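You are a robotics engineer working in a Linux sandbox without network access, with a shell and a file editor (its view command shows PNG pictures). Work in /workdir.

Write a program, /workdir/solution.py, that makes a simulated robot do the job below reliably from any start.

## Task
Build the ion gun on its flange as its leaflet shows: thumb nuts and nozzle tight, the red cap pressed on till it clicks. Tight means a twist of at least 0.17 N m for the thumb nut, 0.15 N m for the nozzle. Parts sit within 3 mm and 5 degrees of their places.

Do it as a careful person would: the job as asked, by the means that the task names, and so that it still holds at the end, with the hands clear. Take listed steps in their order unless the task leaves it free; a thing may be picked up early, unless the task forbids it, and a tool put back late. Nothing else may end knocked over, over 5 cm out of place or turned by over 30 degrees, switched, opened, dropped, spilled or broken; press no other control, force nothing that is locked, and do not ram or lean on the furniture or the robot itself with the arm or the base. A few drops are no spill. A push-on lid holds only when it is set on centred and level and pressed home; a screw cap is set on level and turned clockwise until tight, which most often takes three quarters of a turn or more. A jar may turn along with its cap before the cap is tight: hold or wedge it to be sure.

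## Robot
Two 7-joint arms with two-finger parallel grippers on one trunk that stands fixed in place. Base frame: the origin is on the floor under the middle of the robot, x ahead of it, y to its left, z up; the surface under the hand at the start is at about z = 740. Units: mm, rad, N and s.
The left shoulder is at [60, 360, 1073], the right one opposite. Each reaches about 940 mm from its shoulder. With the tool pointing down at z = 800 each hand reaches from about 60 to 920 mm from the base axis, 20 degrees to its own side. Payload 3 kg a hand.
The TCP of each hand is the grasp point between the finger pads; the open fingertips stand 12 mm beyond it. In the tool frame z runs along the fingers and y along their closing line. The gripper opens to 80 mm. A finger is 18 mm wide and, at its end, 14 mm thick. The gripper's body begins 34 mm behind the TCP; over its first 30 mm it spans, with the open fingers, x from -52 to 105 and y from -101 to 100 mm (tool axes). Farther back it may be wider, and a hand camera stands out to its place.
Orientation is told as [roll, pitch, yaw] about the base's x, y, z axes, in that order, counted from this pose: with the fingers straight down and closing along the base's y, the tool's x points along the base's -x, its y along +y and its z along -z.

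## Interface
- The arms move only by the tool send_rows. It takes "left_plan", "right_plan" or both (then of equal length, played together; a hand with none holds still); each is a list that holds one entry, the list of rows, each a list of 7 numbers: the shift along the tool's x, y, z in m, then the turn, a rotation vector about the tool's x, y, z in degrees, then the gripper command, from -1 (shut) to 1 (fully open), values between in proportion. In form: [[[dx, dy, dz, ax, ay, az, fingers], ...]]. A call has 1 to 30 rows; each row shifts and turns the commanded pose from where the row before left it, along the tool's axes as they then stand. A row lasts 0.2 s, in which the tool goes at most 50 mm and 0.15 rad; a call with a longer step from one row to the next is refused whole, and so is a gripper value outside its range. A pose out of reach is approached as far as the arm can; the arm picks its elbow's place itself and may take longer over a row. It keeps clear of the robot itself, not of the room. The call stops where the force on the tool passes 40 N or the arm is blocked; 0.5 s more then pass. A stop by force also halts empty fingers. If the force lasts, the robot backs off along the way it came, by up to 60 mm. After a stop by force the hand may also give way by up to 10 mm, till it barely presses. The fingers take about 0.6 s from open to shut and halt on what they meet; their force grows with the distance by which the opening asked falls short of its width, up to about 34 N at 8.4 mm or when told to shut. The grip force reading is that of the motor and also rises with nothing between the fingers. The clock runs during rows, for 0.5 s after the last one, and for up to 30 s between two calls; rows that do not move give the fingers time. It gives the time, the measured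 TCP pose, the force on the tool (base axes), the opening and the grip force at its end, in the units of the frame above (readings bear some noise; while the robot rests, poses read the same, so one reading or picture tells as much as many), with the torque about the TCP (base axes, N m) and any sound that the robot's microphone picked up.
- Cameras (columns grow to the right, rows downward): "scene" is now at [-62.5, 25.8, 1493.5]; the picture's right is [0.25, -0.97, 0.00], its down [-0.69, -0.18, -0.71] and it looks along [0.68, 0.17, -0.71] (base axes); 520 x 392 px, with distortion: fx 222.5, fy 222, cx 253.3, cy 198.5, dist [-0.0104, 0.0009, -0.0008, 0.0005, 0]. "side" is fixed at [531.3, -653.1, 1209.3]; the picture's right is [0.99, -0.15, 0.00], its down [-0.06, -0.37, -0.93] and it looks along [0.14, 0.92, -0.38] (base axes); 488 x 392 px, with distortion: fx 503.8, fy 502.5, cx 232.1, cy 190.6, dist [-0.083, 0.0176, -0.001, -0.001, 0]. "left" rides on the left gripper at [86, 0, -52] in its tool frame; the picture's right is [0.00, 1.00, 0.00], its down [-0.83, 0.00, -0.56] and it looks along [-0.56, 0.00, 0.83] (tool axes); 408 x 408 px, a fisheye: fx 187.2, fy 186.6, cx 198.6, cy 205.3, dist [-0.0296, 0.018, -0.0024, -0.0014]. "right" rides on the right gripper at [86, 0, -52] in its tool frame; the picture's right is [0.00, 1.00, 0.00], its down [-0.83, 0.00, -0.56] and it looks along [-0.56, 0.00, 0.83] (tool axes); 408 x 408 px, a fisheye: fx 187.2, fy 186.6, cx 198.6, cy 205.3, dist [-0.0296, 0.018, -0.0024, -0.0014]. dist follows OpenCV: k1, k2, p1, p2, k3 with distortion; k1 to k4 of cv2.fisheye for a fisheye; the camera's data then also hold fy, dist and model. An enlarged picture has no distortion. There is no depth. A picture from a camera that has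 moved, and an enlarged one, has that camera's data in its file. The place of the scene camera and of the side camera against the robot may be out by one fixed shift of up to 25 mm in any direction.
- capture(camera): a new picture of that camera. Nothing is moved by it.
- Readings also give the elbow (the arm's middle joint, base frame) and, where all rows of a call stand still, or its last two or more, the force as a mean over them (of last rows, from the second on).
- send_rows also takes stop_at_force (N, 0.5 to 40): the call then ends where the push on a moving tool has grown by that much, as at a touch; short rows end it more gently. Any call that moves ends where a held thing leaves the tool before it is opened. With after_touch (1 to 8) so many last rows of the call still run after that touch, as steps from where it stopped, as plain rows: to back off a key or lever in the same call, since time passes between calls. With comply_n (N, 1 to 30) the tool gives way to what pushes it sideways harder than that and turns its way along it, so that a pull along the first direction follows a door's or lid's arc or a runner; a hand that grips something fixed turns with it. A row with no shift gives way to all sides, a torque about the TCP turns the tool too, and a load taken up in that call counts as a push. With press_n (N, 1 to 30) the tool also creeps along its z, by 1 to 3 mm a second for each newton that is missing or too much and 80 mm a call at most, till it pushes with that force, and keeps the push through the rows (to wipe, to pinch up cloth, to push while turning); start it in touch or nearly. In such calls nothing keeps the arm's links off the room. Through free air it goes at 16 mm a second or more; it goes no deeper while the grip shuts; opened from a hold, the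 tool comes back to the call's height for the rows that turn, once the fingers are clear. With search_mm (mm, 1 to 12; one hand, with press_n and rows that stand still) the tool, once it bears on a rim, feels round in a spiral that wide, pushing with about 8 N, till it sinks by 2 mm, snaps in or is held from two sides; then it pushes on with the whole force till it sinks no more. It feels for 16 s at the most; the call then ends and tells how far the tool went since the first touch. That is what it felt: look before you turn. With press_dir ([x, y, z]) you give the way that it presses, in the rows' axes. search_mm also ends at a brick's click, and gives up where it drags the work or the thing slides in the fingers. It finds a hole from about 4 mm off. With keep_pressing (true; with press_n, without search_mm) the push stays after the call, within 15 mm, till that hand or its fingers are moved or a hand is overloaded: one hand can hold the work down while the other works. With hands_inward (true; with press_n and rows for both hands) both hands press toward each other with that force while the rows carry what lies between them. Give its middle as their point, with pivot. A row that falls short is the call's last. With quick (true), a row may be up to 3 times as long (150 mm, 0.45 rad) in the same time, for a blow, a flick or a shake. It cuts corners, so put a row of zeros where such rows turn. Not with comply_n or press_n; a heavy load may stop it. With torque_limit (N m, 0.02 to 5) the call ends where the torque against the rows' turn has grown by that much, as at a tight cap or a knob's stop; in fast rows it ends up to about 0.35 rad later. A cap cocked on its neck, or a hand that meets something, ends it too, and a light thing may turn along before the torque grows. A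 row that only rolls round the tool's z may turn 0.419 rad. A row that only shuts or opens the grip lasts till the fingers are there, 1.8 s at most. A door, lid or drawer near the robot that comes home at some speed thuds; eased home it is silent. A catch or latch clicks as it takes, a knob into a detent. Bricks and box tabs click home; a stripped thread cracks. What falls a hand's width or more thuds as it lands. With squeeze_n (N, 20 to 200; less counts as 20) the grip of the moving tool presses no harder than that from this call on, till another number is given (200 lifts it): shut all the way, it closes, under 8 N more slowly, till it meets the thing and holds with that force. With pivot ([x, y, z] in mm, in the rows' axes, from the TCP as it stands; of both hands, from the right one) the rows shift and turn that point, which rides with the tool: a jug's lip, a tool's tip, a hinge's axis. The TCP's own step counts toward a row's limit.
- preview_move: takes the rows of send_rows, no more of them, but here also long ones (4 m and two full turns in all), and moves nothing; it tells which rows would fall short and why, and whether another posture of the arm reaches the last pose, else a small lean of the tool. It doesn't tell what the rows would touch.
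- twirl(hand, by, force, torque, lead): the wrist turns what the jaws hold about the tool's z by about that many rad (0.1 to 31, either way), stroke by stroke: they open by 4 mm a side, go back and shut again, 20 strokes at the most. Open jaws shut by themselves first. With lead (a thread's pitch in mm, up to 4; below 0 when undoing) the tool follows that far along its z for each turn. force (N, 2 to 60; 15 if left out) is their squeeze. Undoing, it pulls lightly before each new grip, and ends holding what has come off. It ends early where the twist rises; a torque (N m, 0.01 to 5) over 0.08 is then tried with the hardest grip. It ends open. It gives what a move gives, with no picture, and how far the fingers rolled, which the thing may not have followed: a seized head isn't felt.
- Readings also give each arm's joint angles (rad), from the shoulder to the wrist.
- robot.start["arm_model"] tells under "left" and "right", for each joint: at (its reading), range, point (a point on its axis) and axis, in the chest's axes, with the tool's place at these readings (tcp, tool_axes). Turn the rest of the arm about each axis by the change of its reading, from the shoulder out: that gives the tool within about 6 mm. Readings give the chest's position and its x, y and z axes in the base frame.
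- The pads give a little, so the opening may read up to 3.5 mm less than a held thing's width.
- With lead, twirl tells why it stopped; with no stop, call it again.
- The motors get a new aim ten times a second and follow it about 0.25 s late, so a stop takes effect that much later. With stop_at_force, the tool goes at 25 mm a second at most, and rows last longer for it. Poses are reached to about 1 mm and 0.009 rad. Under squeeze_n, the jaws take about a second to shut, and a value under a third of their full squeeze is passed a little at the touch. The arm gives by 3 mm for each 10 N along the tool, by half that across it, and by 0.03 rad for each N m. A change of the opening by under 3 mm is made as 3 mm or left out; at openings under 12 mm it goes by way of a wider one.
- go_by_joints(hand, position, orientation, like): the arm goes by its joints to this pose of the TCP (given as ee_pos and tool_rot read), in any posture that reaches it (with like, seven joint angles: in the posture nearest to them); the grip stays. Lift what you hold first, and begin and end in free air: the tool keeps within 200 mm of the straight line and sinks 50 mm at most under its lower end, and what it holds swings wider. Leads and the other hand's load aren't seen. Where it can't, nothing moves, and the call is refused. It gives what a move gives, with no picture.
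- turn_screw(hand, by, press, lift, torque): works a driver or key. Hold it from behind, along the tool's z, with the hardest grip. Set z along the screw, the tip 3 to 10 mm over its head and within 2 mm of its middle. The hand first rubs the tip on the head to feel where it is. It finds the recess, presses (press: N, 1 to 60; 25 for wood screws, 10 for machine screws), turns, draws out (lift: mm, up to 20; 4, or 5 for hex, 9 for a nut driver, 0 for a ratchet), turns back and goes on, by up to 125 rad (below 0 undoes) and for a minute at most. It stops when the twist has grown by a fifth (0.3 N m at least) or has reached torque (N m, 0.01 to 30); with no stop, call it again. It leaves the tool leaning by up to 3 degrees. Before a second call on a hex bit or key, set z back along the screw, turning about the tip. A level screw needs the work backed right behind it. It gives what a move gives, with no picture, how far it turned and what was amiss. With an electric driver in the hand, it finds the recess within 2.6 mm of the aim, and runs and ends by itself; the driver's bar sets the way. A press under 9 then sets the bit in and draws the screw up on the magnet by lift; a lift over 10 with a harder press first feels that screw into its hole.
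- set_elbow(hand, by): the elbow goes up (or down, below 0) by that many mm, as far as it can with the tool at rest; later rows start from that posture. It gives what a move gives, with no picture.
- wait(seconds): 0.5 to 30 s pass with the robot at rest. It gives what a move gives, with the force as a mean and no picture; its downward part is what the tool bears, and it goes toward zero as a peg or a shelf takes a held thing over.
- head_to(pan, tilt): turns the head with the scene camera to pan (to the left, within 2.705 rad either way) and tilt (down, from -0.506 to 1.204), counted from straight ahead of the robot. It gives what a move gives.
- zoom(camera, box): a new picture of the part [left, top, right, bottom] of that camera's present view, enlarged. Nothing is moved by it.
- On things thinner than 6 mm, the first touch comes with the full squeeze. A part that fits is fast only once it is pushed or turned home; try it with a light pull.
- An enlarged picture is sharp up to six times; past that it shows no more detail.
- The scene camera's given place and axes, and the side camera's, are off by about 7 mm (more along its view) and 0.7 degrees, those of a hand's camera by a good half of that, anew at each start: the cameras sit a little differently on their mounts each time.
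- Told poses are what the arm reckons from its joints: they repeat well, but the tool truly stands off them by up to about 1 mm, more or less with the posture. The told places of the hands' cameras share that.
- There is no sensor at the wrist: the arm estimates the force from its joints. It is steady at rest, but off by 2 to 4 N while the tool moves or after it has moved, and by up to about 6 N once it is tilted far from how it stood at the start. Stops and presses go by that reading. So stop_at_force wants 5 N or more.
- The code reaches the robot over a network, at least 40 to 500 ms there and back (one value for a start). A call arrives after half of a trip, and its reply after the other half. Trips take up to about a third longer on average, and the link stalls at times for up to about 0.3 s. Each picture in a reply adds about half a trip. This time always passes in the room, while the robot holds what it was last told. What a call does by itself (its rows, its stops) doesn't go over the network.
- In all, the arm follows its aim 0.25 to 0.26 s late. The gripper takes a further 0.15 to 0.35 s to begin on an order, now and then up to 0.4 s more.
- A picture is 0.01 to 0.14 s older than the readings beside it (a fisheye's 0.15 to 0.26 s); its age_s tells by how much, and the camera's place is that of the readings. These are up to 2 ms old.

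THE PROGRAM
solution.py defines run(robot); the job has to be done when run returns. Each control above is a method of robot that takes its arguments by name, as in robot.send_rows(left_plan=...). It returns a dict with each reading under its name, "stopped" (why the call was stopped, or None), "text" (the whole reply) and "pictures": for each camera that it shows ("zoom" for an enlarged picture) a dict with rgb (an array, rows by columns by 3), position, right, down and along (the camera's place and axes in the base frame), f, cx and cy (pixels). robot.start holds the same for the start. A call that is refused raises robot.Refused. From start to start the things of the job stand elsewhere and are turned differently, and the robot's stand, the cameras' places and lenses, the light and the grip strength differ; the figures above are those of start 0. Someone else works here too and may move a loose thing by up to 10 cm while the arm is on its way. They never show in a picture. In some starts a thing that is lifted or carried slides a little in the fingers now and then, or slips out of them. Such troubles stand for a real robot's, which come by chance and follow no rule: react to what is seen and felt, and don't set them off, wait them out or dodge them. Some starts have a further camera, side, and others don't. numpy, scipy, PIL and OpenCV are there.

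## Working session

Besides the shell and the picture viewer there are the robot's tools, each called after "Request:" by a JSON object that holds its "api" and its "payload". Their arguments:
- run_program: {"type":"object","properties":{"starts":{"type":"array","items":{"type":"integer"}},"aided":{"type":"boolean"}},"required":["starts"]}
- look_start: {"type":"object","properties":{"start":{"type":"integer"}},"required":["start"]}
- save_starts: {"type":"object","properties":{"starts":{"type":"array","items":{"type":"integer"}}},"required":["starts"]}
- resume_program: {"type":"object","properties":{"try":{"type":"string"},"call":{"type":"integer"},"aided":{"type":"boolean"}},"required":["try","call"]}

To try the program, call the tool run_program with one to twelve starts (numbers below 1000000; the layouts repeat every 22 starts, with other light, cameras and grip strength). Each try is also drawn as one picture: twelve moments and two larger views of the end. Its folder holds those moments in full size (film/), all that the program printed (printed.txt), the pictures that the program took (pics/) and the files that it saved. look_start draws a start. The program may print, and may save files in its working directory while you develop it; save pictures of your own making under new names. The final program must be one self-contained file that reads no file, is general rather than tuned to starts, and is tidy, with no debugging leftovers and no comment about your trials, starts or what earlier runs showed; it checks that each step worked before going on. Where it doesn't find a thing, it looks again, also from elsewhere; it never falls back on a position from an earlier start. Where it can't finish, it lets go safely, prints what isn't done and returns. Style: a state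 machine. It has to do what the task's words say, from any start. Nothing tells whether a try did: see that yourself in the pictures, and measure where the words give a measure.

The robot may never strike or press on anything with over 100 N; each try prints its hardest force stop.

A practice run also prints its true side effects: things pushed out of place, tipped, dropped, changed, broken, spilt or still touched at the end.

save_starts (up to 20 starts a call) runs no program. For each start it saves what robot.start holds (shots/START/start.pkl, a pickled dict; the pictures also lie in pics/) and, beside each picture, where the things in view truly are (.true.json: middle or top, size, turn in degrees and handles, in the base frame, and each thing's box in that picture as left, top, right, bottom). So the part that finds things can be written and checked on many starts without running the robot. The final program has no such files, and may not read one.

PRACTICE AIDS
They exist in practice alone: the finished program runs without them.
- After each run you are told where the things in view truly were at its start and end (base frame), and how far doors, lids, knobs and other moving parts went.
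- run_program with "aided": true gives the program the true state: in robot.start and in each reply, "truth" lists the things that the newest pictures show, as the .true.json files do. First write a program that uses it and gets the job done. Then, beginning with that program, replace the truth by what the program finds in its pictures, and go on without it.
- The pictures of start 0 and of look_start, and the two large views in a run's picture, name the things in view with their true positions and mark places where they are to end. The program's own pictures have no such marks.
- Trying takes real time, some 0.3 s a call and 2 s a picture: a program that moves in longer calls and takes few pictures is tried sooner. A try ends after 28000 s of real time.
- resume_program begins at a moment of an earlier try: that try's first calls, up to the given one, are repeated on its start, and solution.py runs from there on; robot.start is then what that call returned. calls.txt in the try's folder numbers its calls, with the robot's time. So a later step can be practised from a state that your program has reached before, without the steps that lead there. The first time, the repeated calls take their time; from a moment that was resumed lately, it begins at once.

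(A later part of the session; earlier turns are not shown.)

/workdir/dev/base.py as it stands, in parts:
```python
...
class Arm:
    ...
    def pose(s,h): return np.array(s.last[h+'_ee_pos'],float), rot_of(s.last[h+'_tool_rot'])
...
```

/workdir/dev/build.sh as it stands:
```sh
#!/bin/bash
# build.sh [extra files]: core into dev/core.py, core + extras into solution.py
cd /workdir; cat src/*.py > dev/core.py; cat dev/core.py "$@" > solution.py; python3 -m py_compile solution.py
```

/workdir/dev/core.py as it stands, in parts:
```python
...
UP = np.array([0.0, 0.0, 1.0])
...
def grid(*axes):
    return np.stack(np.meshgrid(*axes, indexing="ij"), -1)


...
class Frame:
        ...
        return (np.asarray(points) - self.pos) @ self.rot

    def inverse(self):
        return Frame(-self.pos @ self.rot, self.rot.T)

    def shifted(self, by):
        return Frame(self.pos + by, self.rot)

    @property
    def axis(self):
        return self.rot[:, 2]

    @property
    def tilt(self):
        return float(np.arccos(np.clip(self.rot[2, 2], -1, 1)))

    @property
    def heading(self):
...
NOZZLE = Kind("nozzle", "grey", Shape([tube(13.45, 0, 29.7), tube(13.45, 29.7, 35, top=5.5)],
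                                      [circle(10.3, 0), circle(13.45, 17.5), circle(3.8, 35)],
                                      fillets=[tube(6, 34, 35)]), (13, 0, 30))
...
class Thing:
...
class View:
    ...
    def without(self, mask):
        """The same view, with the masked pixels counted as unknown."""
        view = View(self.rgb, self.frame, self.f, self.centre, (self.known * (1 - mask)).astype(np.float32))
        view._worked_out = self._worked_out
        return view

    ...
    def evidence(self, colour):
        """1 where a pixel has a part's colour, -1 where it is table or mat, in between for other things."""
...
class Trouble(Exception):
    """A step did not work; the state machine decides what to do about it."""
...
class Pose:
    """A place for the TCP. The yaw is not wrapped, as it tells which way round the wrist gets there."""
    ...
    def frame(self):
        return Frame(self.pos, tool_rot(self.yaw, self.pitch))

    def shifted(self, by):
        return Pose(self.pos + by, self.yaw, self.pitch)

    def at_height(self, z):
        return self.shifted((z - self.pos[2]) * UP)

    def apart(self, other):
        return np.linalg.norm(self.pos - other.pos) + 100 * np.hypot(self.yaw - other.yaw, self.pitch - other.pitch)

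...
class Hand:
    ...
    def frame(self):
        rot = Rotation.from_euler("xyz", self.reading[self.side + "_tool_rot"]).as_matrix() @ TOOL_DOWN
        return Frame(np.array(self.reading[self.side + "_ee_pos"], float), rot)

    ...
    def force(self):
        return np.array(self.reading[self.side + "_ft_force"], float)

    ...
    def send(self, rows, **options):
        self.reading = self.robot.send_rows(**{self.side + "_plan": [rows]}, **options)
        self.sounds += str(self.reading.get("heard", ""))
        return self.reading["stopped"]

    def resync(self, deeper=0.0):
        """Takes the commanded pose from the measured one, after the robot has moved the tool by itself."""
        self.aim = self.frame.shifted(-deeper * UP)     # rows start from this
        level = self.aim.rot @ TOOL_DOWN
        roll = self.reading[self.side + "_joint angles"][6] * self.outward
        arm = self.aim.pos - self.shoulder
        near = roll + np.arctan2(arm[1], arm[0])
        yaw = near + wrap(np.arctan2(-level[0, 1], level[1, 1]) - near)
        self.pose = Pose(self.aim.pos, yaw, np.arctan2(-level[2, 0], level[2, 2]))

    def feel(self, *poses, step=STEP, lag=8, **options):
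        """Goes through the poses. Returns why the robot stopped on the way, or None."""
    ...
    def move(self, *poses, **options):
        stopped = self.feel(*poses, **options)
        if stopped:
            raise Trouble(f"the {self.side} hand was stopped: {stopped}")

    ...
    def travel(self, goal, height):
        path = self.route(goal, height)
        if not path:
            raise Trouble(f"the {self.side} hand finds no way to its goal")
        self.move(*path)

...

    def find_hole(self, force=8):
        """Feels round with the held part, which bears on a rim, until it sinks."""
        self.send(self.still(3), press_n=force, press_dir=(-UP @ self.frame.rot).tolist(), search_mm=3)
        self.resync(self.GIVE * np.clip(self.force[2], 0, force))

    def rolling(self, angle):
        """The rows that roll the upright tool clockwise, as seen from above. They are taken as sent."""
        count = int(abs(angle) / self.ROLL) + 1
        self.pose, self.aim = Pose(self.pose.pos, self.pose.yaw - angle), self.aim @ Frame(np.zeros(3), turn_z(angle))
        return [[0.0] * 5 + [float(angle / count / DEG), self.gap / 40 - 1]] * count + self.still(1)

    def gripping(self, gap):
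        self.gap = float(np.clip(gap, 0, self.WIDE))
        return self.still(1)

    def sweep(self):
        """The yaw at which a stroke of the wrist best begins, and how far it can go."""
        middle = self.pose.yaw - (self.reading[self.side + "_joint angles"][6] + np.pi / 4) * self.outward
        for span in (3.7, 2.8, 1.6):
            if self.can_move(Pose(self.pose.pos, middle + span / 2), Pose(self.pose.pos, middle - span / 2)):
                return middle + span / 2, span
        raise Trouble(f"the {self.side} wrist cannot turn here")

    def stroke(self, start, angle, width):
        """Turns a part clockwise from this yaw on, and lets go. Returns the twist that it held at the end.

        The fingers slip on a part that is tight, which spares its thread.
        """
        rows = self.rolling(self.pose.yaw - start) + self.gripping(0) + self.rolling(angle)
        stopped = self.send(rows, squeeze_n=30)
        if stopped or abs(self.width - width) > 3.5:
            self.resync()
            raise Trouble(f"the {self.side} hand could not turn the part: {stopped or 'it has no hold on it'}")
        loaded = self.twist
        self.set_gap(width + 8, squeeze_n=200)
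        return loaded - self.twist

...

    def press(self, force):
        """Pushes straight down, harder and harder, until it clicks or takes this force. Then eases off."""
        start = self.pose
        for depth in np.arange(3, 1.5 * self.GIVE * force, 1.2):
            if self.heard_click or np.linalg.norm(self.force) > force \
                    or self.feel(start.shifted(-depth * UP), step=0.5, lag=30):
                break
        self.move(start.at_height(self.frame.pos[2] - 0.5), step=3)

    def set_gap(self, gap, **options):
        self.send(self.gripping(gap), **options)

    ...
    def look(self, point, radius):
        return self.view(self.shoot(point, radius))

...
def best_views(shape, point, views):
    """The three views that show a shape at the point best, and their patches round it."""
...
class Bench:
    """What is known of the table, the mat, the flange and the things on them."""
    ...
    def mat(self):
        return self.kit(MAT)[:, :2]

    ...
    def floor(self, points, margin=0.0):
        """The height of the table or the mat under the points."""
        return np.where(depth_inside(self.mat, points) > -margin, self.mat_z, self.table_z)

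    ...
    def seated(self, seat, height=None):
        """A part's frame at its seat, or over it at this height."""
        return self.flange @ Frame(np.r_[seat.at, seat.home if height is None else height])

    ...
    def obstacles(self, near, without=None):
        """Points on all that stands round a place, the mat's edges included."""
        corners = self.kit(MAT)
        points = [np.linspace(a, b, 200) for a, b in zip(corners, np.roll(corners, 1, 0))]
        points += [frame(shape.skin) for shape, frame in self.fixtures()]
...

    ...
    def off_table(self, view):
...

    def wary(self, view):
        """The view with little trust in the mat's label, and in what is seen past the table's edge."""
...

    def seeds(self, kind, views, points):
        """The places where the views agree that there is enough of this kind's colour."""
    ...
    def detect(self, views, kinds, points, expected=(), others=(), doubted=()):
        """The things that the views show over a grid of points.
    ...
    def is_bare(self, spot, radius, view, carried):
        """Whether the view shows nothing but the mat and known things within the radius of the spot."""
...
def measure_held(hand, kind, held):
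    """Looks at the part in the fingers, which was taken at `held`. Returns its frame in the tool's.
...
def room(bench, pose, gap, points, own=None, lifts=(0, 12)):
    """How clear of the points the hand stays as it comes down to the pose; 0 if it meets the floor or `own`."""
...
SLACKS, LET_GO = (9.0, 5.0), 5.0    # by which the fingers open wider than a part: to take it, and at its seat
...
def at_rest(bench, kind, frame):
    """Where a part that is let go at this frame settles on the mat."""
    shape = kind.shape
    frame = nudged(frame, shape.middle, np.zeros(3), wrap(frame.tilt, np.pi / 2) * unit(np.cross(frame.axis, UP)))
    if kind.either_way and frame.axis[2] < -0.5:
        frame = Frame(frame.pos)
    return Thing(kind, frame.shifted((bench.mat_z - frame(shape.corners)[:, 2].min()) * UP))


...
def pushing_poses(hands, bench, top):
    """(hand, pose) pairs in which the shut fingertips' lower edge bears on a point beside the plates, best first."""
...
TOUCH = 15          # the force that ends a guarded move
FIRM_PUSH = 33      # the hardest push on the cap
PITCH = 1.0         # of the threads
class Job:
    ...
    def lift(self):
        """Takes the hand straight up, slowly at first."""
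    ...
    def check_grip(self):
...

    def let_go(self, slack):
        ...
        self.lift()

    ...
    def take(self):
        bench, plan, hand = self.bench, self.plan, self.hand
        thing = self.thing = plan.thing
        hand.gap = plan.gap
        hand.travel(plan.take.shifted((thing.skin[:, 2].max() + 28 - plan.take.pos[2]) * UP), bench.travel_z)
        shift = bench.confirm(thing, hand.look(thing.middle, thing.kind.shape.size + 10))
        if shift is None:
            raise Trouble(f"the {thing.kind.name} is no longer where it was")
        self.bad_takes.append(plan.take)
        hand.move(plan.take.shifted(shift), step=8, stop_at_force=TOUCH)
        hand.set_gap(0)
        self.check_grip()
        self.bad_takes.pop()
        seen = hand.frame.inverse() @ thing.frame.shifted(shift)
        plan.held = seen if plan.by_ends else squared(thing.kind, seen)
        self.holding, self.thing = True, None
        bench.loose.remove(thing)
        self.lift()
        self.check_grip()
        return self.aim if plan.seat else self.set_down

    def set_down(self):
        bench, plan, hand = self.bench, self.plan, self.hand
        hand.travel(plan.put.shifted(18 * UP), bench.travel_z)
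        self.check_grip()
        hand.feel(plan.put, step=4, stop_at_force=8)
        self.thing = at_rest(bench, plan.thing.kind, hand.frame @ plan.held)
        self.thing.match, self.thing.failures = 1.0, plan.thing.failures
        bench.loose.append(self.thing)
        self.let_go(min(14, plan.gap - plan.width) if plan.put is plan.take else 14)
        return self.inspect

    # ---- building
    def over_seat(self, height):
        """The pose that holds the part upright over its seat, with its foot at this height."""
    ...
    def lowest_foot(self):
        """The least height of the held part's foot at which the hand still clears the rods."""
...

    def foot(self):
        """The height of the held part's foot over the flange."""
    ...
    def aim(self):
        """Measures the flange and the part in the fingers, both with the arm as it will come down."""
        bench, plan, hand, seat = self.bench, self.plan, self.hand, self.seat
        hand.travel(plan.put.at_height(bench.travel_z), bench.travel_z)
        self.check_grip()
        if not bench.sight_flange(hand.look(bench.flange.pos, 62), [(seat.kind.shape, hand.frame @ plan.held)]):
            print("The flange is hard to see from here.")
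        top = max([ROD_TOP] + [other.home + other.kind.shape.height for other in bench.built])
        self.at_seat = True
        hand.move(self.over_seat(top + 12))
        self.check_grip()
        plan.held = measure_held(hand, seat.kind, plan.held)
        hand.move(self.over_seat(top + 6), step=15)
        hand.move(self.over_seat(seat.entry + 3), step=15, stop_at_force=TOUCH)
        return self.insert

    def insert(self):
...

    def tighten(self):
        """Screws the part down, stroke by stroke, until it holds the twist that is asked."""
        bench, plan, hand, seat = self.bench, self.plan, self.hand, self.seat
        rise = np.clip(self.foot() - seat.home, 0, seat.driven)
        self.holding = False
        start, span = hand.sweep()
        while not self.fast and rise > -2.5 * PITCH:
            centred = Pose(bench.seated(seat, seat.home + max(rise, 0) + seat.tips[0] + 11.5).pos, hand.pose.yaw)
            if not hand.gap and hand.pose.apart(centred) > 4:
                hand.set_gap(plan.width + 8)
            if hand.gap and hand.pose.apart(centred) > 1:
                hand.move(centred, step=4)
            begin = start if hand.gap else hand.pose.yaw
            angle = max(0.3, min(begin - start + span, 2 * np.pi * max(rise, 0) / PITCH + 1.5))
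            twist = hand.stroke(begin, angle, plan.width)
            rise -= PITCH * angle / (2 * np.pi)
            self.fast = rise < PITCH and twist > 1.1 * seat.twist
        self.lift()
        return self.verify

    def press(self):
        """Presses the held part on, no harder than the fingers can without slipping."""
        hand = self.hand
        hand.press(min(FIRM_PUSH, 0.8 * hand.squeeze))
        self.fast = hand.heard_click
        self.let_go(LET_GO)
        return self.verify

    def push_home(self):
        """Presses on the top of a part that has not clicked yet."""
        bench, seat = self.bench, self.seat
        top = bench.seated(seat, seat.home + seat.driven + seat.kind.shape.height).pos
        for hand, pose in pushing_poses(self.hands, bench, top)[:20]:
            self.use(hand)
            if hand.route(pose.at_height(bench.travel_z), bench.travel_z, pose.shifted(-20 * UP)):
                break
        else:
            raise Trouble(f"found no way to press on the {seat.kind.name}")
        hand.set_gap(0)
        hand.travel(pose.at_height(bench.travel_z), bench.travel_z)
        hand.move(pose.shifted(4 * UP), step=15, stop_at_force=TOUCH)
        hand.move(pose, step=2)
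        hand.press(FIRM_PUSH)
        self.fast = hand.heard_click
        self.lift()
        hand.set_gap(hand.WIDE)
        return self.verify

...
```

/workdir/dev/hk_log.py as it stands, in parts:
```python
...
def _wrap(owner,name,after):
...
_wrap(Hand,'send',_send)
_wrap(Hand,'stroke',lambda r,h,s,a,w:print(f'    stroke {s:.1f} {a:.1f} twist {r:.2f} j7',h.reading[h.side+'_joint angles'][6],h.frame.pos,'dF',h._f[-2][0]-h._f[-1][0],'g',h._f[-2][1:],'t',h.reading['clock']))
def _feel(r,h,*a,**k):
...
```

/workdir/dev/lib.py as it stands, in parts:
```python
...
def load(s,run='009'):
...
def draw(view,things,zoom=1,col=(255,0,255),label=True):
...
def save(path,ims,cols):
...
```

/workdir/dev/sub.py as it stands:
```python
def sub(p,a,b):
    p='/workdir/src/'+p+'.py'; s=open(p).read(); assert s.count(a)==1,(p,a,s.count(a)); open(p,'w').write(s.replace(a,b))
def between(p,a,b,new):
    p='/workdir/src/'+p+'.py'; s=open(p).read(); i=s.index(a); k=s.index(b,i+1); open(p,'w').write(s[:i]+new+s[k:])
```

Request:
{"api": "run_program", "payload": {"starts": [2,3], "aided": true}}

```text
start 2: the program ran to its end; ended at 370 s after 249 calls; force stops 0; side effects: none; picture: runs/020_start2/film.png
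truly, at the start (base frame, mm): ring magnet middle [663.0, 360.0, 745.0], turned -142.0 degrees; cathode middle [611.0, 149.0, 757.0], turned -124.0 degrees; long spacer middle [698.0, 162.0, 764.0], turned 66.0 degrees; long spacer middle [655.0, 196.0, 764.0], turned 43.0 degrees; long spacer middle [870.0, -123.0, 752.0], turned 101.0 degrees; anode plate middle [651.0, 279.0, 759.0], turned -91.0 degrees; medium spacer middle [626.0, -40.0, 760.0], turned 118.0 degrees; medium spacer middle [551.0, -141.0, 746.0], turned -89.0 degrees; medium spacer middle [818.0, -156.0, 760.0], turned 154.0 degrees; extractor plate middle [776.0, 278.0, 758.0], turned -91.0 degrees; short spacer middle [696.0, -271.0, 758.0], turned -121.0 degrees; short spacer middle [607.0, -267.0, 758.0], turned -29.0 degrees; short spacer middle [820.0, -189.0, 758.0], turned 96.0 degrees; front plate middle [769.0, 158.0, 758.0], turned -91.0 degrees; aperture insert middle [581.0, 334.0, 759.0], turned 121.0 degrees; thumb nut middle [751.0, -325.0, 750.0], turned -130.0 degrees
truly, at the end (base frame, mm): ring magnet middle [663.0, 360.0, 745.0], turned -142.0 degrees; cathode middle [611.0, 149.0, 757.0], turned -124.0 degrees; long spacer middle [698.0, 162.0, 764.0], turned 66.0 degrees; long spacer middle [655.0, 196.0, 764.0], turned 43.0 degrees; long spacer middle [870.0, -123.0, 752.0], turned 101.0 degrees; anode plate middle [651.0, 279.0, 759.0], turned -91.0 degrees; medium spacer middle [626.0, -40.0, 760.0], turned 118.0 degrees; medium spacer middle [551.0, -141.0, 746.0], turned -89.0 degrees; medium spacer middle [818.0, -156.0, 760.0], turned 154.0 degrees; extractor plate middle [776.0, 278.0, 758.0], turned -91.0 degrees; short spacer middle [696.0, -271.0,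 758.0], turned -121.0 degrees; short spacer middle [607.0, -267.0, 758.0], turned -29.0 degrees; short spacer middle [820.0, -189.0, 758.0], turned 96.0 degrees; front plate middle [769.0, 158.0, 758.0], turned -91.0 degrees; aperture insert middle [581.0, 334.0, 759.0], turned 121.0 degrees; thumb nut middle [751.0, -325.0, 750.0], turned -130.0 degrees
66 wall 794 
    confirm [ 0.55 -0.12  0.  ]
[209 t304 r] aim cpu 66 wall 815 
    flange True [-0.56 -0.36  0.  ] -1.29
    held [ 0.56  0.06 -0.52] [0.42 8.87 0.63] w 12.6
[216 t314 r] insert cpu 66 wall 838 
    STOP stopped in row 4 (right hand): the force on the tool changed by as much as was asked; the commanded pose now l F [0.2 0.6 0.4] w 12.6
    lower to 5.3: foot 13.5 off [0.73 0.28] F [0.2 0.6 0.4]
    STOP stopped in row 3 (right hand): it sank and bears again, or is held from two sides; the commanded pose is now t F [ 0.  -0.7  0.6] w 12.6
    PRESS ['clock: 319.0', 'right_ee_pos: [652.2, 34.0, 793.4]', 'right_tool_rot: [0.007, -0.693, 0.243]', 'right_ft_force: [0.0, -0.7, 0.6]', 'right_mean force: [-1.28, -0.53, 6.17]', 'right_ft_torque: [-0.15, -0.05, 0.18]', 'right_width: 12.6', 'right_gripper_force: 39.7', 'the right tool went since the first touch: [-2.1, -0.8, -6.7]', 'stopped in row 3 (right hand): it sank and bears again, or is held from two sides; the commanded pose is now the measured one']
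    lower to 5.3: foot 6.4 off [-1.06 -0.42] F [ 0.  -1.   3.3]
[219 t320 r] press cpu 66 wall 878 foot 6.4 F [ 0.  -1.   3.3]
[222 t326 r] verify cpu 66 wall 893 
    rise 1.2873843655837636
The red cap is not home yet.
[223 t326 r] push_home cpu 66 wall 894 
    push [657.1  35.5 806.2] [-1.2 -0.9  8.3] 
    push [657.3  35.5 806.1] [-1.3 -1.3  9.8] 
    push [658.1  35.8 805.7] [-0.8 -1.3 10.8] 
    push [658.1  35.8 805.6] [-0.5 -1.8 13. ] 
    push [658.1  35.8 805.6] [-1.1 -2.2 14.9] 
    push [658.1  35.9 805.5] [-1.6 -2.7 16.7] 
    push [658.   35.9 805.5] [-2.3 -3.2 18.5] 
    push [657.9  35.9 805.4] [-2.7 -3.7 20.4] 
    push [657.9  36.  805.4] [-3.1 -4.2 22.1] 
    push [657.9  35.8 805.3] [-2.8 -3.1 23.6] 
    push [657.8  36.  805.3] [-4.  -5.  25.8] 
    push [657.8  35.9 805.2] [-3.7 -4.1 27.2] 
    push [657.8  36.1 805.2] [-4.9 -6.1 29.5] 
    push [657.8  36.  805.2] [-4.7 -5.2 30.9] 
    push [657.9  35.8 805.1] [-5.  -5.5 32.7] 
    SOUND heard snap
[248 t370 r] verify cpu 67 wall 1125 
    rise -0.4448846314776338
Fitted: red cap
Not done: ring magnet
Not done: cathode
Not done: long spacer
Not done: long spacer
Not done: long spacer
Not done: anode plate
Not done: medium spacer
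Not done: medium spacer
Not done: medium spacer
Not done: extractor plate
Not done: short spacer
Not done: short spacer
Not done: short spacer
Not done: front plate
Not done: thumb nut
Not done: thumb nut
Not done: aperture insert
Not done: nozzle

start 3: the program ran to its end; ended at 662 s after 371 calls; force stops 0; side effects: none; picture: runs/020_start3/film.png
truly, at the start (base frame, mm): ring magnet middle [683.0, 231.0, 757.0], turned 109.0 degrees; cathode middle [646.0, 118.0, 757.0], turned 6.0 degrees; long spacer middle [563.0, -159.0, 752.0], turned -50.0 degrees; long spacer middle [705.0, 280.0, 764.0], turned 173.0 degrees; long spacer middle [841.0, -91.0, 764.0], turned 118.0 degrees; anode plate middle [646.0, 346.0, 759.0], turned 179.0 degrees; medium spacer middle [597.0, -42.0, 760.0], turned 151.0 degrees; medium spacer middle [570.0, -79.0, 748.0], turned 138.0 degrees; medium spacer middle [802.0, -55.0, 760.0], turned -95.0 degrees; extractor plate middle [829.0, 342.0, 758.0], turned -95.0 degrees; short spacer middle [874.0, -155.0, 746.0], turned 49.0 degrees; short spacer middle [627.0, -159.0, 758.0], turned -152.0 degrees; short spacer middle [819.0, -278.0, 746.0], turned -15.0 degrees; front plate middle [813.0, 223.0, 758.0], turned -95.0 degrees; aperture insert middle [682.0, 433.0, 747.0], turned 4.0 degrees; thumb nut middle [820.0, -258.0, 750.0], turned 62.0 degrees
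truly, at the end (base frame, mm): ring magnet middle [683.0, 231.0, 757.0], turned 109.0 degrees; cathode middle [646.0, 118.0, 757.0], turned 6.0 degrees; long spacer middle [563.0, -159.0, 752.0], turned -50.0 degrees; long spacer middle [705.0, 280.0, 764.0], turned 173.0 degrees; long spacer middle [841.0, -91.0, 764.0], turned 118.0 degrees; anode plate middle [646.0, 346.0, 759.0], turned 179.0 degrees; medium spacer middle [597.0, -42.0, 760.0], turned 151.0 degrees; medium spacer middle [570.0, -79.0, 748.0], turned 138.0 degrees; medium spacer middle [802.0, -55.0, 760.0], turned -95.0 degrees; extractor plate middle [829.0, 342.0, 758.0], turned -95.0 degrees; short spacer middle [874.0, -155.0, 746.0], turned 49.0 degrees; short spacer middle [627.0, -159.0, 758.0], turned -152.0 degrees; short spacer middle [819.0, -278.0, 746.0], turned -15.0 degrees; front plate middle [813.0, 223.0, 758.0], turned -95.0 degrees; aperture insert middle [682.0, 433.0, 747.0], turned 4.0 degrees; thumb nut middle [820.0, -258.0, 750.0], turned 62.0 degrees
se -0.2299696517250851
The thumb nut is not home yet.
[294 t540 l] regrip cpu 54 wall 1762 
[298 t549 l] tighten cpu 54 wall 1777 foot 60.2 F [ 2.  -2.3  0.5]
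    stroke 0.2 1.8 twist 0.06 j7 -0.888 [769.7 101.7 854.3] dF [ 0.7 -0.9  0.2] g (21.7, 24.4) t 553.2
    stroke 0.4 1.5 twist 0.08 j7 -0.375 [769.6 101.8 854.5] dF [-0.1  0.2  0.3] g (21.5, 24.4) t 558.4
    stroke 0.4 1.5 twist 0.04 j7 -0.382 [769.7 101.7 854.5] dF [0.4 0.5 0.3] g (21.9, 24.4) t 563.4
    stroke 0.4 1.5 twist 0.04 j7 -0.38 [769.2 101.8 853.9] dF [-1.2 -0.6  1.7] g (21.5, 24.4) t 568.5
    stroke 0.4 1.5 twist 0.23 j7 -0.374 [769.1 101.5 854.4] dF [-0.6  2.4  1.2] g (22.0, 24.4) t 573.5
[311 t576 l] verify cpu 54 wall 1891 
    rise -0.48674590321907374
Fitted: thumb nut
[312 t576 l] inspect cpu 54 wall 1892 
    saw red cap [633.6  85.4 759. ] tilt 0 sc 86 m 0.91
[321 t585 l] decide cpu 55 wall 1906 
    plan left red cap take y-135 p45 gap 22.3 put [689. 108. 792.] y-155 p45 FIT held [-10.77  -0.    13.77]
[322 t585 l] take cpu 58 wall 1913 
    confirm [0.11 0.14 0.  ]
[329 t599 l] aim cpu 58 wall 1937 
    flange True [-0.61 -0.21  0.  ] -1.43
    held [ 0.07  0.45 -0.11] [ 1.95 -0.03 -1.95] w 12.7
[336 t608 l] insert cpu 58 wall 1959 
    lower to 5.3: foot 5.9 off [0.25 0.36] F [ 1.6 -1.9  2.6]
[337 t610 l] press cpu 58 wall 1969 foot 5.9 F [ 1.6 -1.9  2.6]
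[340 t614 l] verify cpu 58 wall 1979 
    rise 1.6835951429421812
    rise 1.4909665411477135
The red cap is not home yet.
[350 t625 l] push_home cpu 58 wall 1997 
    push [691.2 109.7 806.1] [1.  0.5 9.1] 
    push [691.6 109.6 805.8] [ 1.5  0.6 10.4] 
    push [691.8 109.5 805.7] [ 1.4  0.6 10.5] 
    push [691.9 109.5 805.6] [ 0.2  1.3 12.9] 
    push [691.7 109.4 805.5] [ 1.9  2.  14. ] 
    push [691.9 109.4 805.5] [ 0.1  2.4 16.1] 
    push [691.8 109.3 805.5] [-1.2  2.9 19.9] 
    push [691.6 109.4 805.4] [ 0.6  0.6 21.4] 
    push [691.8 109.3 805.4] [-2.3  2.6 24. ] 
    SOUND heard snap
    push [691.4 109.5 805. ] [-3.1  2.6 24.8] snap
[370 t662 l] verify cpu 59 wall 2170 
    rise -0.30698942932588125
Fitted: red cap
Not done: ring magnet
Not done: cathode
Not done: long spacer
Not done: long spacer
Not done: long spacer
Not done: anode plate
Not done: medium spacer
Not done: medium spacer
Not done: medium spacer
Not done: extractor plate
Not done: short spacer
Not done: short spacer
Not done: short spacer
Not done: front plate
Not done: thumb nut
Not done: thumb nut
Not done: aperture insert
Not done: nozzle
```

```bash
cd /workdir; for s in 2 3; do sed -n '/decide/,/Fitted/p' runs/020_start$s/printed.txt | sed '/Fitted/q' | cut -c1-150; done
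```

```text
[113 t130 r] decide cpu 56 wall 251 
    plan right thumb nut take y150 p-0 gap 33.5 put [737.  34. 854.] y149 p0 FIT held [ 0.  -0.  24.5]
[114 t130 r] take cpu 56 wall 255 
    confirm None
Setback: the thumb nut is no longer where it was
[117 t135 r] recover cpu 56 wall 263 
[119 t139 r] inspect cpu 56 wall 268 
[128 t148 r] search cpu 57 wall 284 
    saw medium spacer [ 818.5 -156.6  760. ] tilt 0 sc 88 m 0.89
    saw short spacer [ 820.3 -189.6  758.3] tilt 0 sc 72 m 0.86
    saw thumb nut [ 699.8 -236.3  761.8] tilt 0 sc 144 m 0.93
[137 t157 r] inspect cpu 60 wall 302 
    saw thumb nut [ 699.8 -236.2  761.8] tilt 0 sc 133 m 0.86
[146 t168 r] decide cpu 62 wall 320 
    plan right thumb nut take y75 p0 gap 33.5 put [737.  34. 854.] y74 p0 FIT held [ 0.  -0.  24.5]
[147 t168 r] take cpu 62 wall 323 
    confirm [0.13 0.43 0.  ]
[154 t180 r] aim cpu 62 wall 345 
    flange True [ 0.17 -0.24  0.  ] -0.07
    held [-0.08 -0.01 -0.24] [ 0.   -0.51  0.02] w 23.4
[161 t187 r] insert cpu 63 wall 364 
    lower to 65.0: foot 66.5 off [ 0.05 -0.13] F [0.1 1.1 2.8]
[162 t189 r] tighten cpu 63 wall 373 foot 66.5 F [0.1 1.1 2.8]
    stroke 1.3 1.6 twist 0.00 j7 0.991 [736.8  33.3 859.9] dF [-0.1 -1.3  3. ] g (38.3, 23.4) t 193.3
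    stroke 3.4 3.7 twist 0.00 j7 0.995 [736.8  32.9 859.9] dF [3.2 0.5 0.9] g (26.6, 23.8) t 200.2
    stroke 3.4 3.7 twist -0.02 j7 0.993 [737.   32.5 859.5] dF [ 5.2  1.  -0.1] g (26.3, 23.8) t 207.5
    stroke 3.4 3.7 twist -0.08 j7 0.976 [736.8  34.  858. ] dF [ 1.3  0.  -1.4] g (26.7, 23.8) t 217.7
    stroke 3.4 3.7 twist -0.12 j7 0.974 [737.1  34.3 858.1] dF [-0.5 -3.8 -2.5] g (26.6, 23.8) t 224.7
    stroke 3.4 3.7 twist -0.04 j7 0.979 [736.3  33.3 857.4] dF [ 0.1 -1.7 -0.5] g (26.6, 23.8) t 233.1
    stroke 3.4 3.7 twist 0.02 j7 0.997 [736.6  33.5 856.9] dF [0.  0.2 0. ] g (27.3, 23.8) t 240.6
    stroke 3.4 3.7 twist -0.03 j7 0.988 [737.1  33.5 856.1] dF [-0.1  0.1 -0.1] g (27.0, 23.8) t 248.7
    stroke 3.4 3.7 twist 0.01 j7 0.991 [737.3  33.5 855.4] dF [ 0.   0.1 -0.3] g (26.4, 23.8) t 256.9
    stroke 3.4 3.7 twist 0.00 j7 0.986 [737.1  33.7 855. ] dF [ 0.   0.4 -2.6] g (26.6, 23.8) t 267.1
    stroke 3.4 3.7 twist 0.27 j7 0.995 [737.3  32.1 854.8] dF [-0.5 -4.5  0.4] g (26.2, 23.8) t 274.8
[191 t278 r] verify cpu 63 wall 770 
    rise 0.6143056353118226
Fitted: thumb nut
[113 t137 r] decide cpu 48 wall 258 
    plan right thumb nut take y85 p0 gap 33.5 put [673. -22. 774.] y60 p0 left 0 held [-0.   -0.   21.57]
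[114 t137 r] take cpu 49 wall 264 
    confirm [0.02 0.26 0.  ]
[121 t151 r] set_down cpu 50 wall 282 
[127 t161 r] inspect cpu 50 wall 300 
    saw thumb nut [672.9 -21.1 761.6] tilt 0 sc 141 m 0.91
[136 t169 r] decide cpu 52 wall 316 
    plan left thumb nut take y15 p0 gap 33.5 put [771. 102. 855.] y10 p0 FIT held [-0.   0.  24.5]
[139 t126 l] take cpu 52 wall 327 
    confirm [1.24 0.85 0.  ]
[146 t188 l] aim cpu 52 wall 351 
    flange True [-0.09 -0.01  0.  ] 0.01
    held [ 0.17 -0.04 -0.33] [0.   1.12 0.24] w 23.9
[153 t195 l] insert cpu 53 wall 368 
    lower to 65.0: foot 66.2 off [-0.05 -0.09] F [1.1 0.6 1.8]
[154 t197 l] tighten cpu 53 wall 379 foot 66.2 F [1.1 0.6 1.8]
    stroke 0.2 3.4 twist 0.12 j7 -2.506 [770.  102.1 859. ] dF [-1.4  2.7  4.1] g (21.8, 23.7) t 201.7
    stroke 0.4 3.7 twist 0.04 j7 -2.498 [770.3 102.3 858.4] dF [3.7 0.9 0.3] g (22.3, 23.7) t 209.1
    stroke 0.4 3.7 twist -0.05 j7 -2.492 [769.8 102.  858.5] dF [-0.9  0.4  0.5] g (22.0, 23.7) t 216.1
    stroke 0.4 3.7 twist 0.00 j7 -2.522 [769.7 102.5 857.4] dF [-3.7 -0.4 -0.8] g (22.0, 23.7) t 225.4
    stroke 0.4 3.7 twist -0.04 j7 -2.527 [770.3 102.1 857.3] dF [-0.6  0.7  0.1] g (22.1, 23.7) t 232.7
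    stroke 0.4 3.7 twist 0.08 j7 -2.531 [770.7 101.9 856.7] dF [-1.4 -0.1  1.2] g (21.9, 23.7) t 241.0
    stroke 0.4 3.7 twist -0.02 j7 -2.534 [771.  102.  857.1] dF [ 0.6 -2.6 -2. ] g (22.2, 23.7) t 249.6
    stroke 0.4 3.7 twist 0.09 j7 -2.536 [770.7 102.  855.5] dF [ 1.8  0.3 -3.6] g (22.3, 23.7) t 259.4
    stroke 0.4 3.7 twist -0.09 j7 -2.527 [770.8 102.  855.8] dF [ 0.9 -1.7 -0.8] g (21.7, 23.7) t 268.0
    stroke 0.4 3.7 twist 0.02 j7 -2.532 [770.5 102.2 853.9] dF [-1.1 -1.9 -1.6] g (22.1, 23.7) t 278.1
    stroke 0.4 2.5 twist 0.06 j7 -1.342 [770.9 101.9 855. ] dF [-0.6 -0.7  0.4] g (22.6, 24.1) t 284.4
    stroke 0.4 1.5 twist 0.12 j7 -0.405 [769.9 102.2 854.6] dF [-4.2 -0.4  1. ] g (22.3, 24.4) t 290.5
    stroke 0.4 1.5 twist 0.02 j7 -0.412 [771.  102.1 854.7] dF [-1.5 -2.7  1.2] g (22.6, 24.4) t 295.6
    stroke 0.4 1.5 twist 0.16 j7 -0.412 [771.1 101.8 854.6] dF [-2.9 -1.5  0.3] g (21.6, 24.4) t 300.4
    stroke 0.4 1.5 twist 0.15 j7 -0.414 [770.8 102.3 854.6] dF [-0.2 -1.6 -1.8] g (22.4, 24.4) t 305.4
    stroke 0.4 1.5 twist 0.12 j7 -0.408 [770.1 101.7 854.7] dF [-3.5 -0.3  0.8] g (22.5, 24.4) t 311.2
    stroke 0.4 1.5 twist 0.14 j7 -0.408 [770.4 102.4 854.4] dF [-1.3 -4.2  0.6] g (21.7, 24.4) t 316.3
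    stroke 0.4 1.5 twist 0.13 j7 -0.408 [770.4 102.2 854.2] dF [-2.  -3.1  0.1] g (21.8, 24.4) t 321.8
    stroke 0.4 1.5 twist 0.15 j7 -0.41 [770.3 102.4 854.6] dF [ 0.9 -2.3  0. ] g (21.7, 24.4) t 327.0
    stroke 0.4 1.5 twist 0.16 j7 -0.414 [770.  102.  854.8] dF [-3.5  0.   0.8] g (22.2, 24.4) t 332.2
    stroke 0.4 1.5 twist 0.14 j7 -0.408 [770.1 102.  854.6] dF [-3.7 -0.8  0.6] g (21.6, 24.4) t 338.0
[203 t341 l] verify cpu 53 wall 1021 
    rise 0.051882698796063664
The thumb nut is not home yet.
[204 t341 l] regrip cpu 53 wall 1022 
[208 t349 l] tighten cpu 53 wall 1038 foot 59.7 F [ 4.2 -4.3  0.2]
    stroke 0.2 1.5 twist -0.10 j7 -0.654 [769.7 102.  854.3] dF [1.6 0.1 0.4] g (22.0, 23.8) t 353.3
    stroke 0.5 1.5 twist 0.11 j7 -0.358 [769.6 102.4 854.1] dF [-0.4  0.2  0. ] g (21.7, 24.2) t 358.5
    stroke 0.5 1.5 twist 0.09 j7 -0.356 [769.4 102.3 854.1] dF [-0.4 -0.2 -0.1] g (22.0, 24.2) t 363.8
    stroke 0.5 1.5 twist -0.02 j7 -0.363 [769.4 102.2 854.2] dF [-1.4  0.4  0.4] g (22.0, 24.2) t 368.9
    stroke 0.5 1.5 twist 0.10 j7 -0.351 [769.5 101.8 854.3] dF [-0.8 -0.3  1.1] g (21.9, 24.2) t 374.4
    stroke 0.5 1.5 twist 0.06 j7 -0.361 [769.4 102.1 854.1] dF [ 0.  -0.6  0.5] g (22.4, 24.2) t 379.6
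    stroke 0.5 1.5 twist 0.08 j7 -0.363 [769.4 102.2 854.2] dF [-0.8  0.4  1.4] g (21.9, 24.2) t 384.6
    stroke 0.5 1.5 twist 0.03 j7 -0.363 [769.4 102.2 854.2] dF [ 0.4  1.2 -0.3] g (22.2, 24.2) t 389.9
    stroke 0.5 1.5 twist -0.02 j7 -0.356 [769.5 101.9 854.2] dF [ 1.8 -1.7 -1.1] g (21.6, 24.2) t 395.0
    stroke 0.5 1.5 twist 0.07 j7 -0.361 [769.7 101.7 854.1] dF [ 1.3 -0.8 -0.1] g (21.8, 24.2) t 400.0
    stroke 0.5 1.5 twist 0.03 j7 -0.36 [769.5 102.  854.2] dF [ 0.8 -0.3  0.3] g (22.3, 24.2) t 405.6
[233 t408 l] verify cpu 53 wall 1275 
    rise -0.18615550315855955
The thumb nut is not home yet.
[234 t408 l] regrip cpu 53 wall 1276 
[238 t416 l] tighten cpu 53 wall 1289 foot 59.7 F [ 1.6  0.4 -0.4]
    stroke 0.2 1.5 twist 0.05 j7 -0.646 [769.5 101.9 854.1] dF [0.4 0.  0.1] g (21.8, 23.8) t 420.3
    stroke 0.5 1.5 twist 0.07 j7 -0.382 [769.6 102.1 854. ] dF [-0.6 -1.5  0.7] g (21.9, 24.4) t 425.9
    stroke 0.5 1.5 twist 0.02 j7 -0.372 [769.6 101.6 854.1] dF [ 1.2 -1.2  0.4] g (21.7, 24.4) t 431.2
    stroke 0.5 1.5 twist 0.06 j7 -0.37 [769.5 102.  854.3] dF [-0.8  1.9  0. ] g (21.9, 24.4) t 436.2
    stroke 0.5 1.5 twist 0.06 j7 -0.374 [769.7 101.7 854.4] dF [ 1.   0.4 -0.1] g (22.6, 24.4) t 441.5
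    stroke 0.5 1.5 twist 0.12 j7 -0.382 [769.7 101.7 854.5] dF [-0.2 -0.5  0.5] g (21.8, 24.4) t 446.7
    stroke 0.5 1.5 twist 0.02 j7 -0.37 [769.6 101.8 854.3] dF [-0.9 -1.8  2.7] g (22.5, 24.4) t 451.7
    stroke 0.5 1.5 twist 0.14 j7 -0.372 [769.7 101.8 854.4] dF [-0.4  0.1  0.1] g (22.0, 24.4) t 456.7
    stroke 0.5 1.5 twist 0.03 j7 -0.368 [769.6 101.8 854.5] dF [ 0.3 -0.2  0.3] g (21.8, 24.4) t 461.6
    stroke 0.5 1.5 twist 0.08 j7 -0.368 [769.7 101.8 853.7] dF [ 1.7 -0.2  0.1] g (21.6, 24.4) t 466.5
    stroke 0.5 1.5 twist 0.11 j7 -0.374 [769.9 101.5 854.2] dF [ 0.3 -0.1 -0.1] g (22.0, 24.4) t 471.5
[263 t474 l] verify cpu 54 wall 1520 
    rise -0.5569778044262677
The thumb nut is not home yet.
[264 t474 l] regrip cpu 54 wall 1522 
[268 t483 l] tighten cpu 54 wall 1534 foot 59.8 F [ 1.4 -4.4  2.2]
    stroke 0.2 1.5 twist -0.05 j7 -0.649 [769.5 102.1 854.2] dF [-1.7  1.9  1. ] g (22.2, 23.8) t 486.8
    stroke 0.5 1.5 twist 0.09 j7 -0.367 [769.4 102.  854.3] dF [-0.6  1.1  0.3] g (21.7, 24.4) t 492.0
    stroke 0.5 1.5 twist 0.08 j7 -0.367 [769.5 102.  854.2] dF [0.2 0.2 0. ] g (22.3, 24.4) t 497.1
    stroke 0.5 1.5 twist 0.08 j7 -0.368 [769.3 101.8 853.1] dF [-0.4  3.1  4.1] g (22.2, 24.4) t 502.1
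    stroke 0.5 1.5 twist 0.18 j7 -0.365 [769.2 101.4 854.2] dF [ 0.7  0.8 -0.3] g (21.9, 24.4) t 506.9
    stroke 0.5 1.5 twist 0.09 j7 -0.363 [769.3 102.  853.5] dF [ 2.2  1.7 -0.6] g (22.2, 24.4) t 511.9
    stroke 0.5 1.5 twist 0.03 j7 -0.358 [769.5 102.  854. ] dF [0.1 0.3 0. ] g (21.4, 24.4) t 516.8
    stroke 0.5 1.5 twist 0.08 j7 -0.367 [769.5 102.1 854.1] dF [-0.4  0.5  0.3] g (22.3, 24.4) t 522.1
    stroke 0.5 1.5 twist 0.12 j7 -0.36 [769.8 101.7 854.1] dF [-0.1  0.   0. ] g (22.5, 24.4) t 527.1
    stroke 0.5 1.5 twist 0.09 j7 -0.372 [769.5 102.2 853.9] dF [-1.  -0.1  0.4] g (22.1, 24.4) t 532.2
    stroke 0.5 1.5 twist 0.07 j7 -0.363 [769.7 101.8 853.8] dF [-0.2  1.1  1.5] g (21.9, 24.4) t 537.5
[293 t540 l] verify cpu 54 wall 1761 
    rise -0.2299696517250851
The thumb nut is not home yet.
[294 t540 l] regrip cpu 54 wall 1762 
[298 t549 l] tighten cpu 54 wall 1777 foot 60.2 F [ 2.  -2.3  0.5]
    stroke 0.2 1.8 twist 0.06 j7 -0.888 [769.7 101.7 854.3] dF [ 0.7 -0.9  0.2] g (21.7, 24.4) t 553.2
    stroke 0.4 1.5 twist 0.08 j7 -0.375 [769.6 101.8 854.5] dF [-0.1  0.2  0.3] g (21.5, 24.4) t 558.4
    stroke 0.4 1.5 twist 0.04 j7 -0.382 [769.7 101.7 854.5] dF [0.4 0.5 0.3] g (21.9, 24.4) t 563.4
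    stroke 0.4 1.5 twist 0.04 j7 -0.38 [769.2 101.8 853.9] dF [-1.2 -0.6  1.7] g (21.5, 24.4) t 568.5
    stroke 0.4 1.5 twist 0.23 j7 -0.374 [769.1 101.5 854.4] dF [-0.6  2.4  1.2] g (22.0, 24.4) t 573.5
[311 t576 l] verify cpu 54 wall 1891 
    rise -0.48674590321907374
Fitted: thumb nut
```

```bash
cd /workdir/dev
python3 - <<'E'
from sub import *
sub('d_hand','''    def resync(self, deeper=0.0):''','''    def resync(self):''')
sub('d_hand',"self.aim = self.frame.shifted(-deeper * UP)     # rows start from this","self.aim = self.frame       # rows start from this")
sub('d_hand',"def find_hole(self, force=8):","def find_hole(self):")
sub('d_hand',"press_n=force, press_dir=(-UP @ self.frame.rot).tolist(), search_mm=3)\n        self.resync(self.GIVE * np.clip(self.force[2], 0, force))","press_n=8, press_dir=(-UP @ self.frame.rot).tolist(), search_mm=3)\n        self.resync()")
sub('d_hand',"def rolling(self, angle):","def rolling(self, angle, step=ROLL):")
sub('d_hand',"int(abs(angle) / self.ROLL) + 1","int(abs(angle) / step) + 1")
between('d_hand','    def stroke(self','    @property\n    def heard_click','''    def play(self, rows, **options):
        stopped = self.send(rows, **options)
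        if stopped:
            self.resync()
            raise Trouble(f"the {self.side} hand was stopped: {stopped}")

    def meets_twist(self, torque):
        """Turns the held part on a little. Returns whether it resists with this torque."""
        stopped = self.send(self.rolling(0.3, 0.08), torque_limit=torque)
        if stopped:
            self.resync()
        return "torque" in str(stopped) or "twist" in str(stopped)

''')
between('d_hand','    def press(self','    def set_gap','''    def press(self, force):
        """Pushes down, harder and harder and yielding sideways, until it clicks or takes this force. Then eases off."""
        idle = self.force
        for step in [3] + [1.3] * int(self.GIVE * force):
            aside = 0.1 * (self.force - idle) * (1, 1, 0)
            if self.heard_click or np.linalg.norm(self.force) > force \\
                    or self.feel(self.pose.shifted(aside - step * UP), step=1.6, lag=30):
                break
        self.move(replace(self.pose, pos=self.frame.pos - 0.5 * UP), step=4)

''')
sub('d_hand','''        self.reading = self.robot.send_rows(**{self.side + "_plan": [rows]}, **options)''','''        self.reading = self.robot.send_rows(**{self.side + "_plan": [rows]}, **options)''')
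between('g_job','    def tighten(self):','    def press(self):','''    def tighten(self):
        """Screws the part down, stroke by stroke, until the wrist has twice felt the twist that is asked.

        Each time the fingers then turn on until they slip; their squeeze is limited to spare the thread.
        """
        bench, plan, hand, seat = self.bench, self.plan, self.hand, self.seat
        rise, felt = np.clip(self.foot() - seat.home, 0, seat.driven), []
        start, span = hand.sweep()
        self.holding = False
        while not self.fast and len(felt) < 7:
            centred = Pose(bench.seated(seat, seat.home + max(rise, 0) + seat.tips[0] + 11.5).pos, hand.pose.yaw)
            if not hand.gap and (hand.pose.apart(centred) > 4 or not 0 < start - hand.pose.yaw < span - 1):
                hand.set_gap(plan.width + 8)
            if hand.gap:
                if hand.pose.apart(centred) > 1.1:
                    hand.move(centred, step=4)
                hand.play(hand.rolling(hand.pose.yaw - start) + hand.gripping(0), squeeze_n=32)
            self.check_grip()
            if rise < 0.1 * PITCH:
                felt.append(hand.meets_twist(1.1 * seat.twist))
            angle, step = (0.6, 0.13) if any(felt[-1:]) else (hand.pose.yaw - start + span, hand.ROLL)
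            hand.play(hand.rolling(angle, step) + hand.gripping(plan.width + 8))
            rise -= PITCH * angle / (2 * np.pi)
            self.fast = sum(felt[-3:]) > 1
        self.lift()
        return self.verify

''')
sub('g_job','''        hand.move(plan.take.shifted(shift), step=8, stop_at_force=TOUCH)
        hand.set_gap(0)
''','''        hand.move(plan.take.shifted(shift), step=8, stop_at_force=TOUCH)
        hand.set_gap(0, squeeze_n=200)
''')
sub('g_job',"0.8 * hand.squeeze","0.85 * hand.squeeze")
sub('g_job',"FIRM_PUSH = 33 ","FIRM_PUSH = 34 ")
sub('g_job',"pushing_poses(self.hands, bench, top)[:20]","pushing_poses(self.hands, bench, top)[self.setbacks // 2:]")
sub('g_job','''        plan.held = measure_held(hand, seat.kind, plan.held)
''','''        plan.held = measure_held(hand, seat.kind, plan.held)
        lowest = self.over_seat(max(seat.home, self.lowest_foot()))
        if room(bench, lowest, plan.width + LET_GO, bench.obstacles(lowest.pos), lifts=range(0, 90, 10)) <= 0:
            raise Trouble(f"the {seat.kind.name} has slid too far in the fingers")
''')
sub('g_job','''        hand.travel(plan.put.shifted(18 * UP), bench.travel_z)
        self.check_grip()
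''','''        kind, back = plan.thing.kind, plan.put is plan.take
        hand.travel(plan.put.at_height(bench.travel_z), bench.travel_z)
        self.check_grip()
        spot = np.r_[(plan.put.frame @ plan.held)(kind.shape.middle)[:2], bench.mat_z]
        radius, carried = kind.shape.size + 16, Thing(kind, hand.frame @ plan.held)
        if not back and not bench.is_bare(spot, radius, hand.look(spot, radius + 10), carried):
            self.lost_at, plan.seat = spot, None
            raise Trouble("the spot for setting down is no longer free")
        hand.move(plan.put.shifted(18 * UP))
        self.check_grip()
''')
sub('g_job',"            self.lost_at, plan.seat = spot, None\n","            self.lost_at = spot\n")
sub('g_job',"at_rest(bench, plan.thing.kind, hand.frame @ plan.held)","at_rest(bench, kind, hand.frame @ plan.held)")
sub('g_job','''        self.let_go(min(14, plan.gap - plan.width) if plan.put is plan.take else 14)
        return self.inspect
''','''        self.let_go(LET_GO if back else 14)
        return self.inspect if self.lost_at is None else self.search
''')
sub('f_plan','''    """Where a part that is let go at this frame settles on the mat."""''','''    """Where a part that is let go at this frame settles."""''')
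sub('f_plan',"frame.shifted((bench.mat_z - frame(shape.corners)[:, 2].min()) * UP))","frame.shifted((bench.floor(frame(shape.middle)) - frame(shape.corners)[:, 2].min()) * UP))")
p='hk_log.py'; s=open(p).read()
a=s.index("_wrap(Hand,'stroke'"); b=s.index('\n',a)
s=s[:a]+"""_wrap(Hand,'meets_twist',lambda r,h,t:print(f'    twist {t:.2f}',r,h.twist,'g',h.squeeze,h.width,h.frame.pos))
_wrap(Bench,'is_bare',lambda r,*a:print('    bare',r))"""+s[b:]
open(p,'w').write(s)
E
cd ..; dev/build.sh; cd dev; cat > t_x.py <<'E'
from lib import *
D,H,b,V=load(10)
off=np.arange(-32,33,2.); pts=np.array([498,-286,753.])+grid(off,off,[0])[:,:,0]
p0=Bench.polish
def p1(s,k,f,v):
    t=p0(s,k,f,v); print('  ',k.name,f(k.shape.middle),f.axis,'->',t.middle,t.frame.axis,round(t.score),round(t.match,2)); global P; P=v; return t
Bench.polish=p1
print(b.seeds(NOZZLE,[v.without(b.off_table(v)) for v in V],pts))
T=b.detect(V,[NOZZLE],pts); print([(t.middle,t.score,t.match) for t in T])
P=best_views(NOZZLE.shape,pts[16,16],[b.wary(v) for v in V])[1]
save('/tmp/m.png',[draw(v,T,3) for v in P]+[cv2.resize(np.dstack([(v.evidence('grey')+1)*127]*3).astype(np.uint8),None,fx=3,fy=3) for v in P],len(P))
E
OMP_NUM_THREADS=1 python3 t_x.py
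```

```text
[[ 510.   -286.    757.17]]
   nozzle [ 499.41 -287.32  765.12] [-0.99 -0.16  0.  ] -> [ 499.23 -285.52  753.13] [-1.   -0.07 -0.  ] 77 0.44
   nozzle [ 498.08 -282.03  761.12] [-1.  0.  0.] -> [ 496.99 -282.1   753.12] [-0.99 -0.1   0.  ] 98 0.59
   nozzle [ 498.08 -287.32  753.12] [-0.95 -0.32  0.  ] -> [ 497.38 -286.    753.13] [-0.99 -0.14  0.  ] 101 0.59
   nozzle [ 502.05 -282.03  757.12] [-0.08  1.    0.  ] -> [ 501.84 -281.73  756.64] [-0.09  0.99  0.08] 91 0.54
   nozzle [ 503.38 -283.35  764.71] [-0.1  -0.92 -0.37] -> [ 503.01 -283.75  764.74] [ 0.03 -0.91 -0.41] 54 0.53
   nozzle [ 503.38 -282.03  765.81] [-0.1   0.7  -0.71] -> [ 502.73 -280.27  765.81] [-0.13  0.8  -0.59] 38 0.41
   nozzle [ 503.38 -280.7   770.7 ] [-0.1   0.92  0.37] -> [ 503.21 -279.99  770.36] [-0.04  0.93  0.38] 22 0.44
   nozzle [ 496.76 -287.32  762.7 ] [-0.91 -0.19  0.37] -> [ 497.34 -285.76  753.12] [-0.99 -0.11  0.  ] 101 0.59
[]
```

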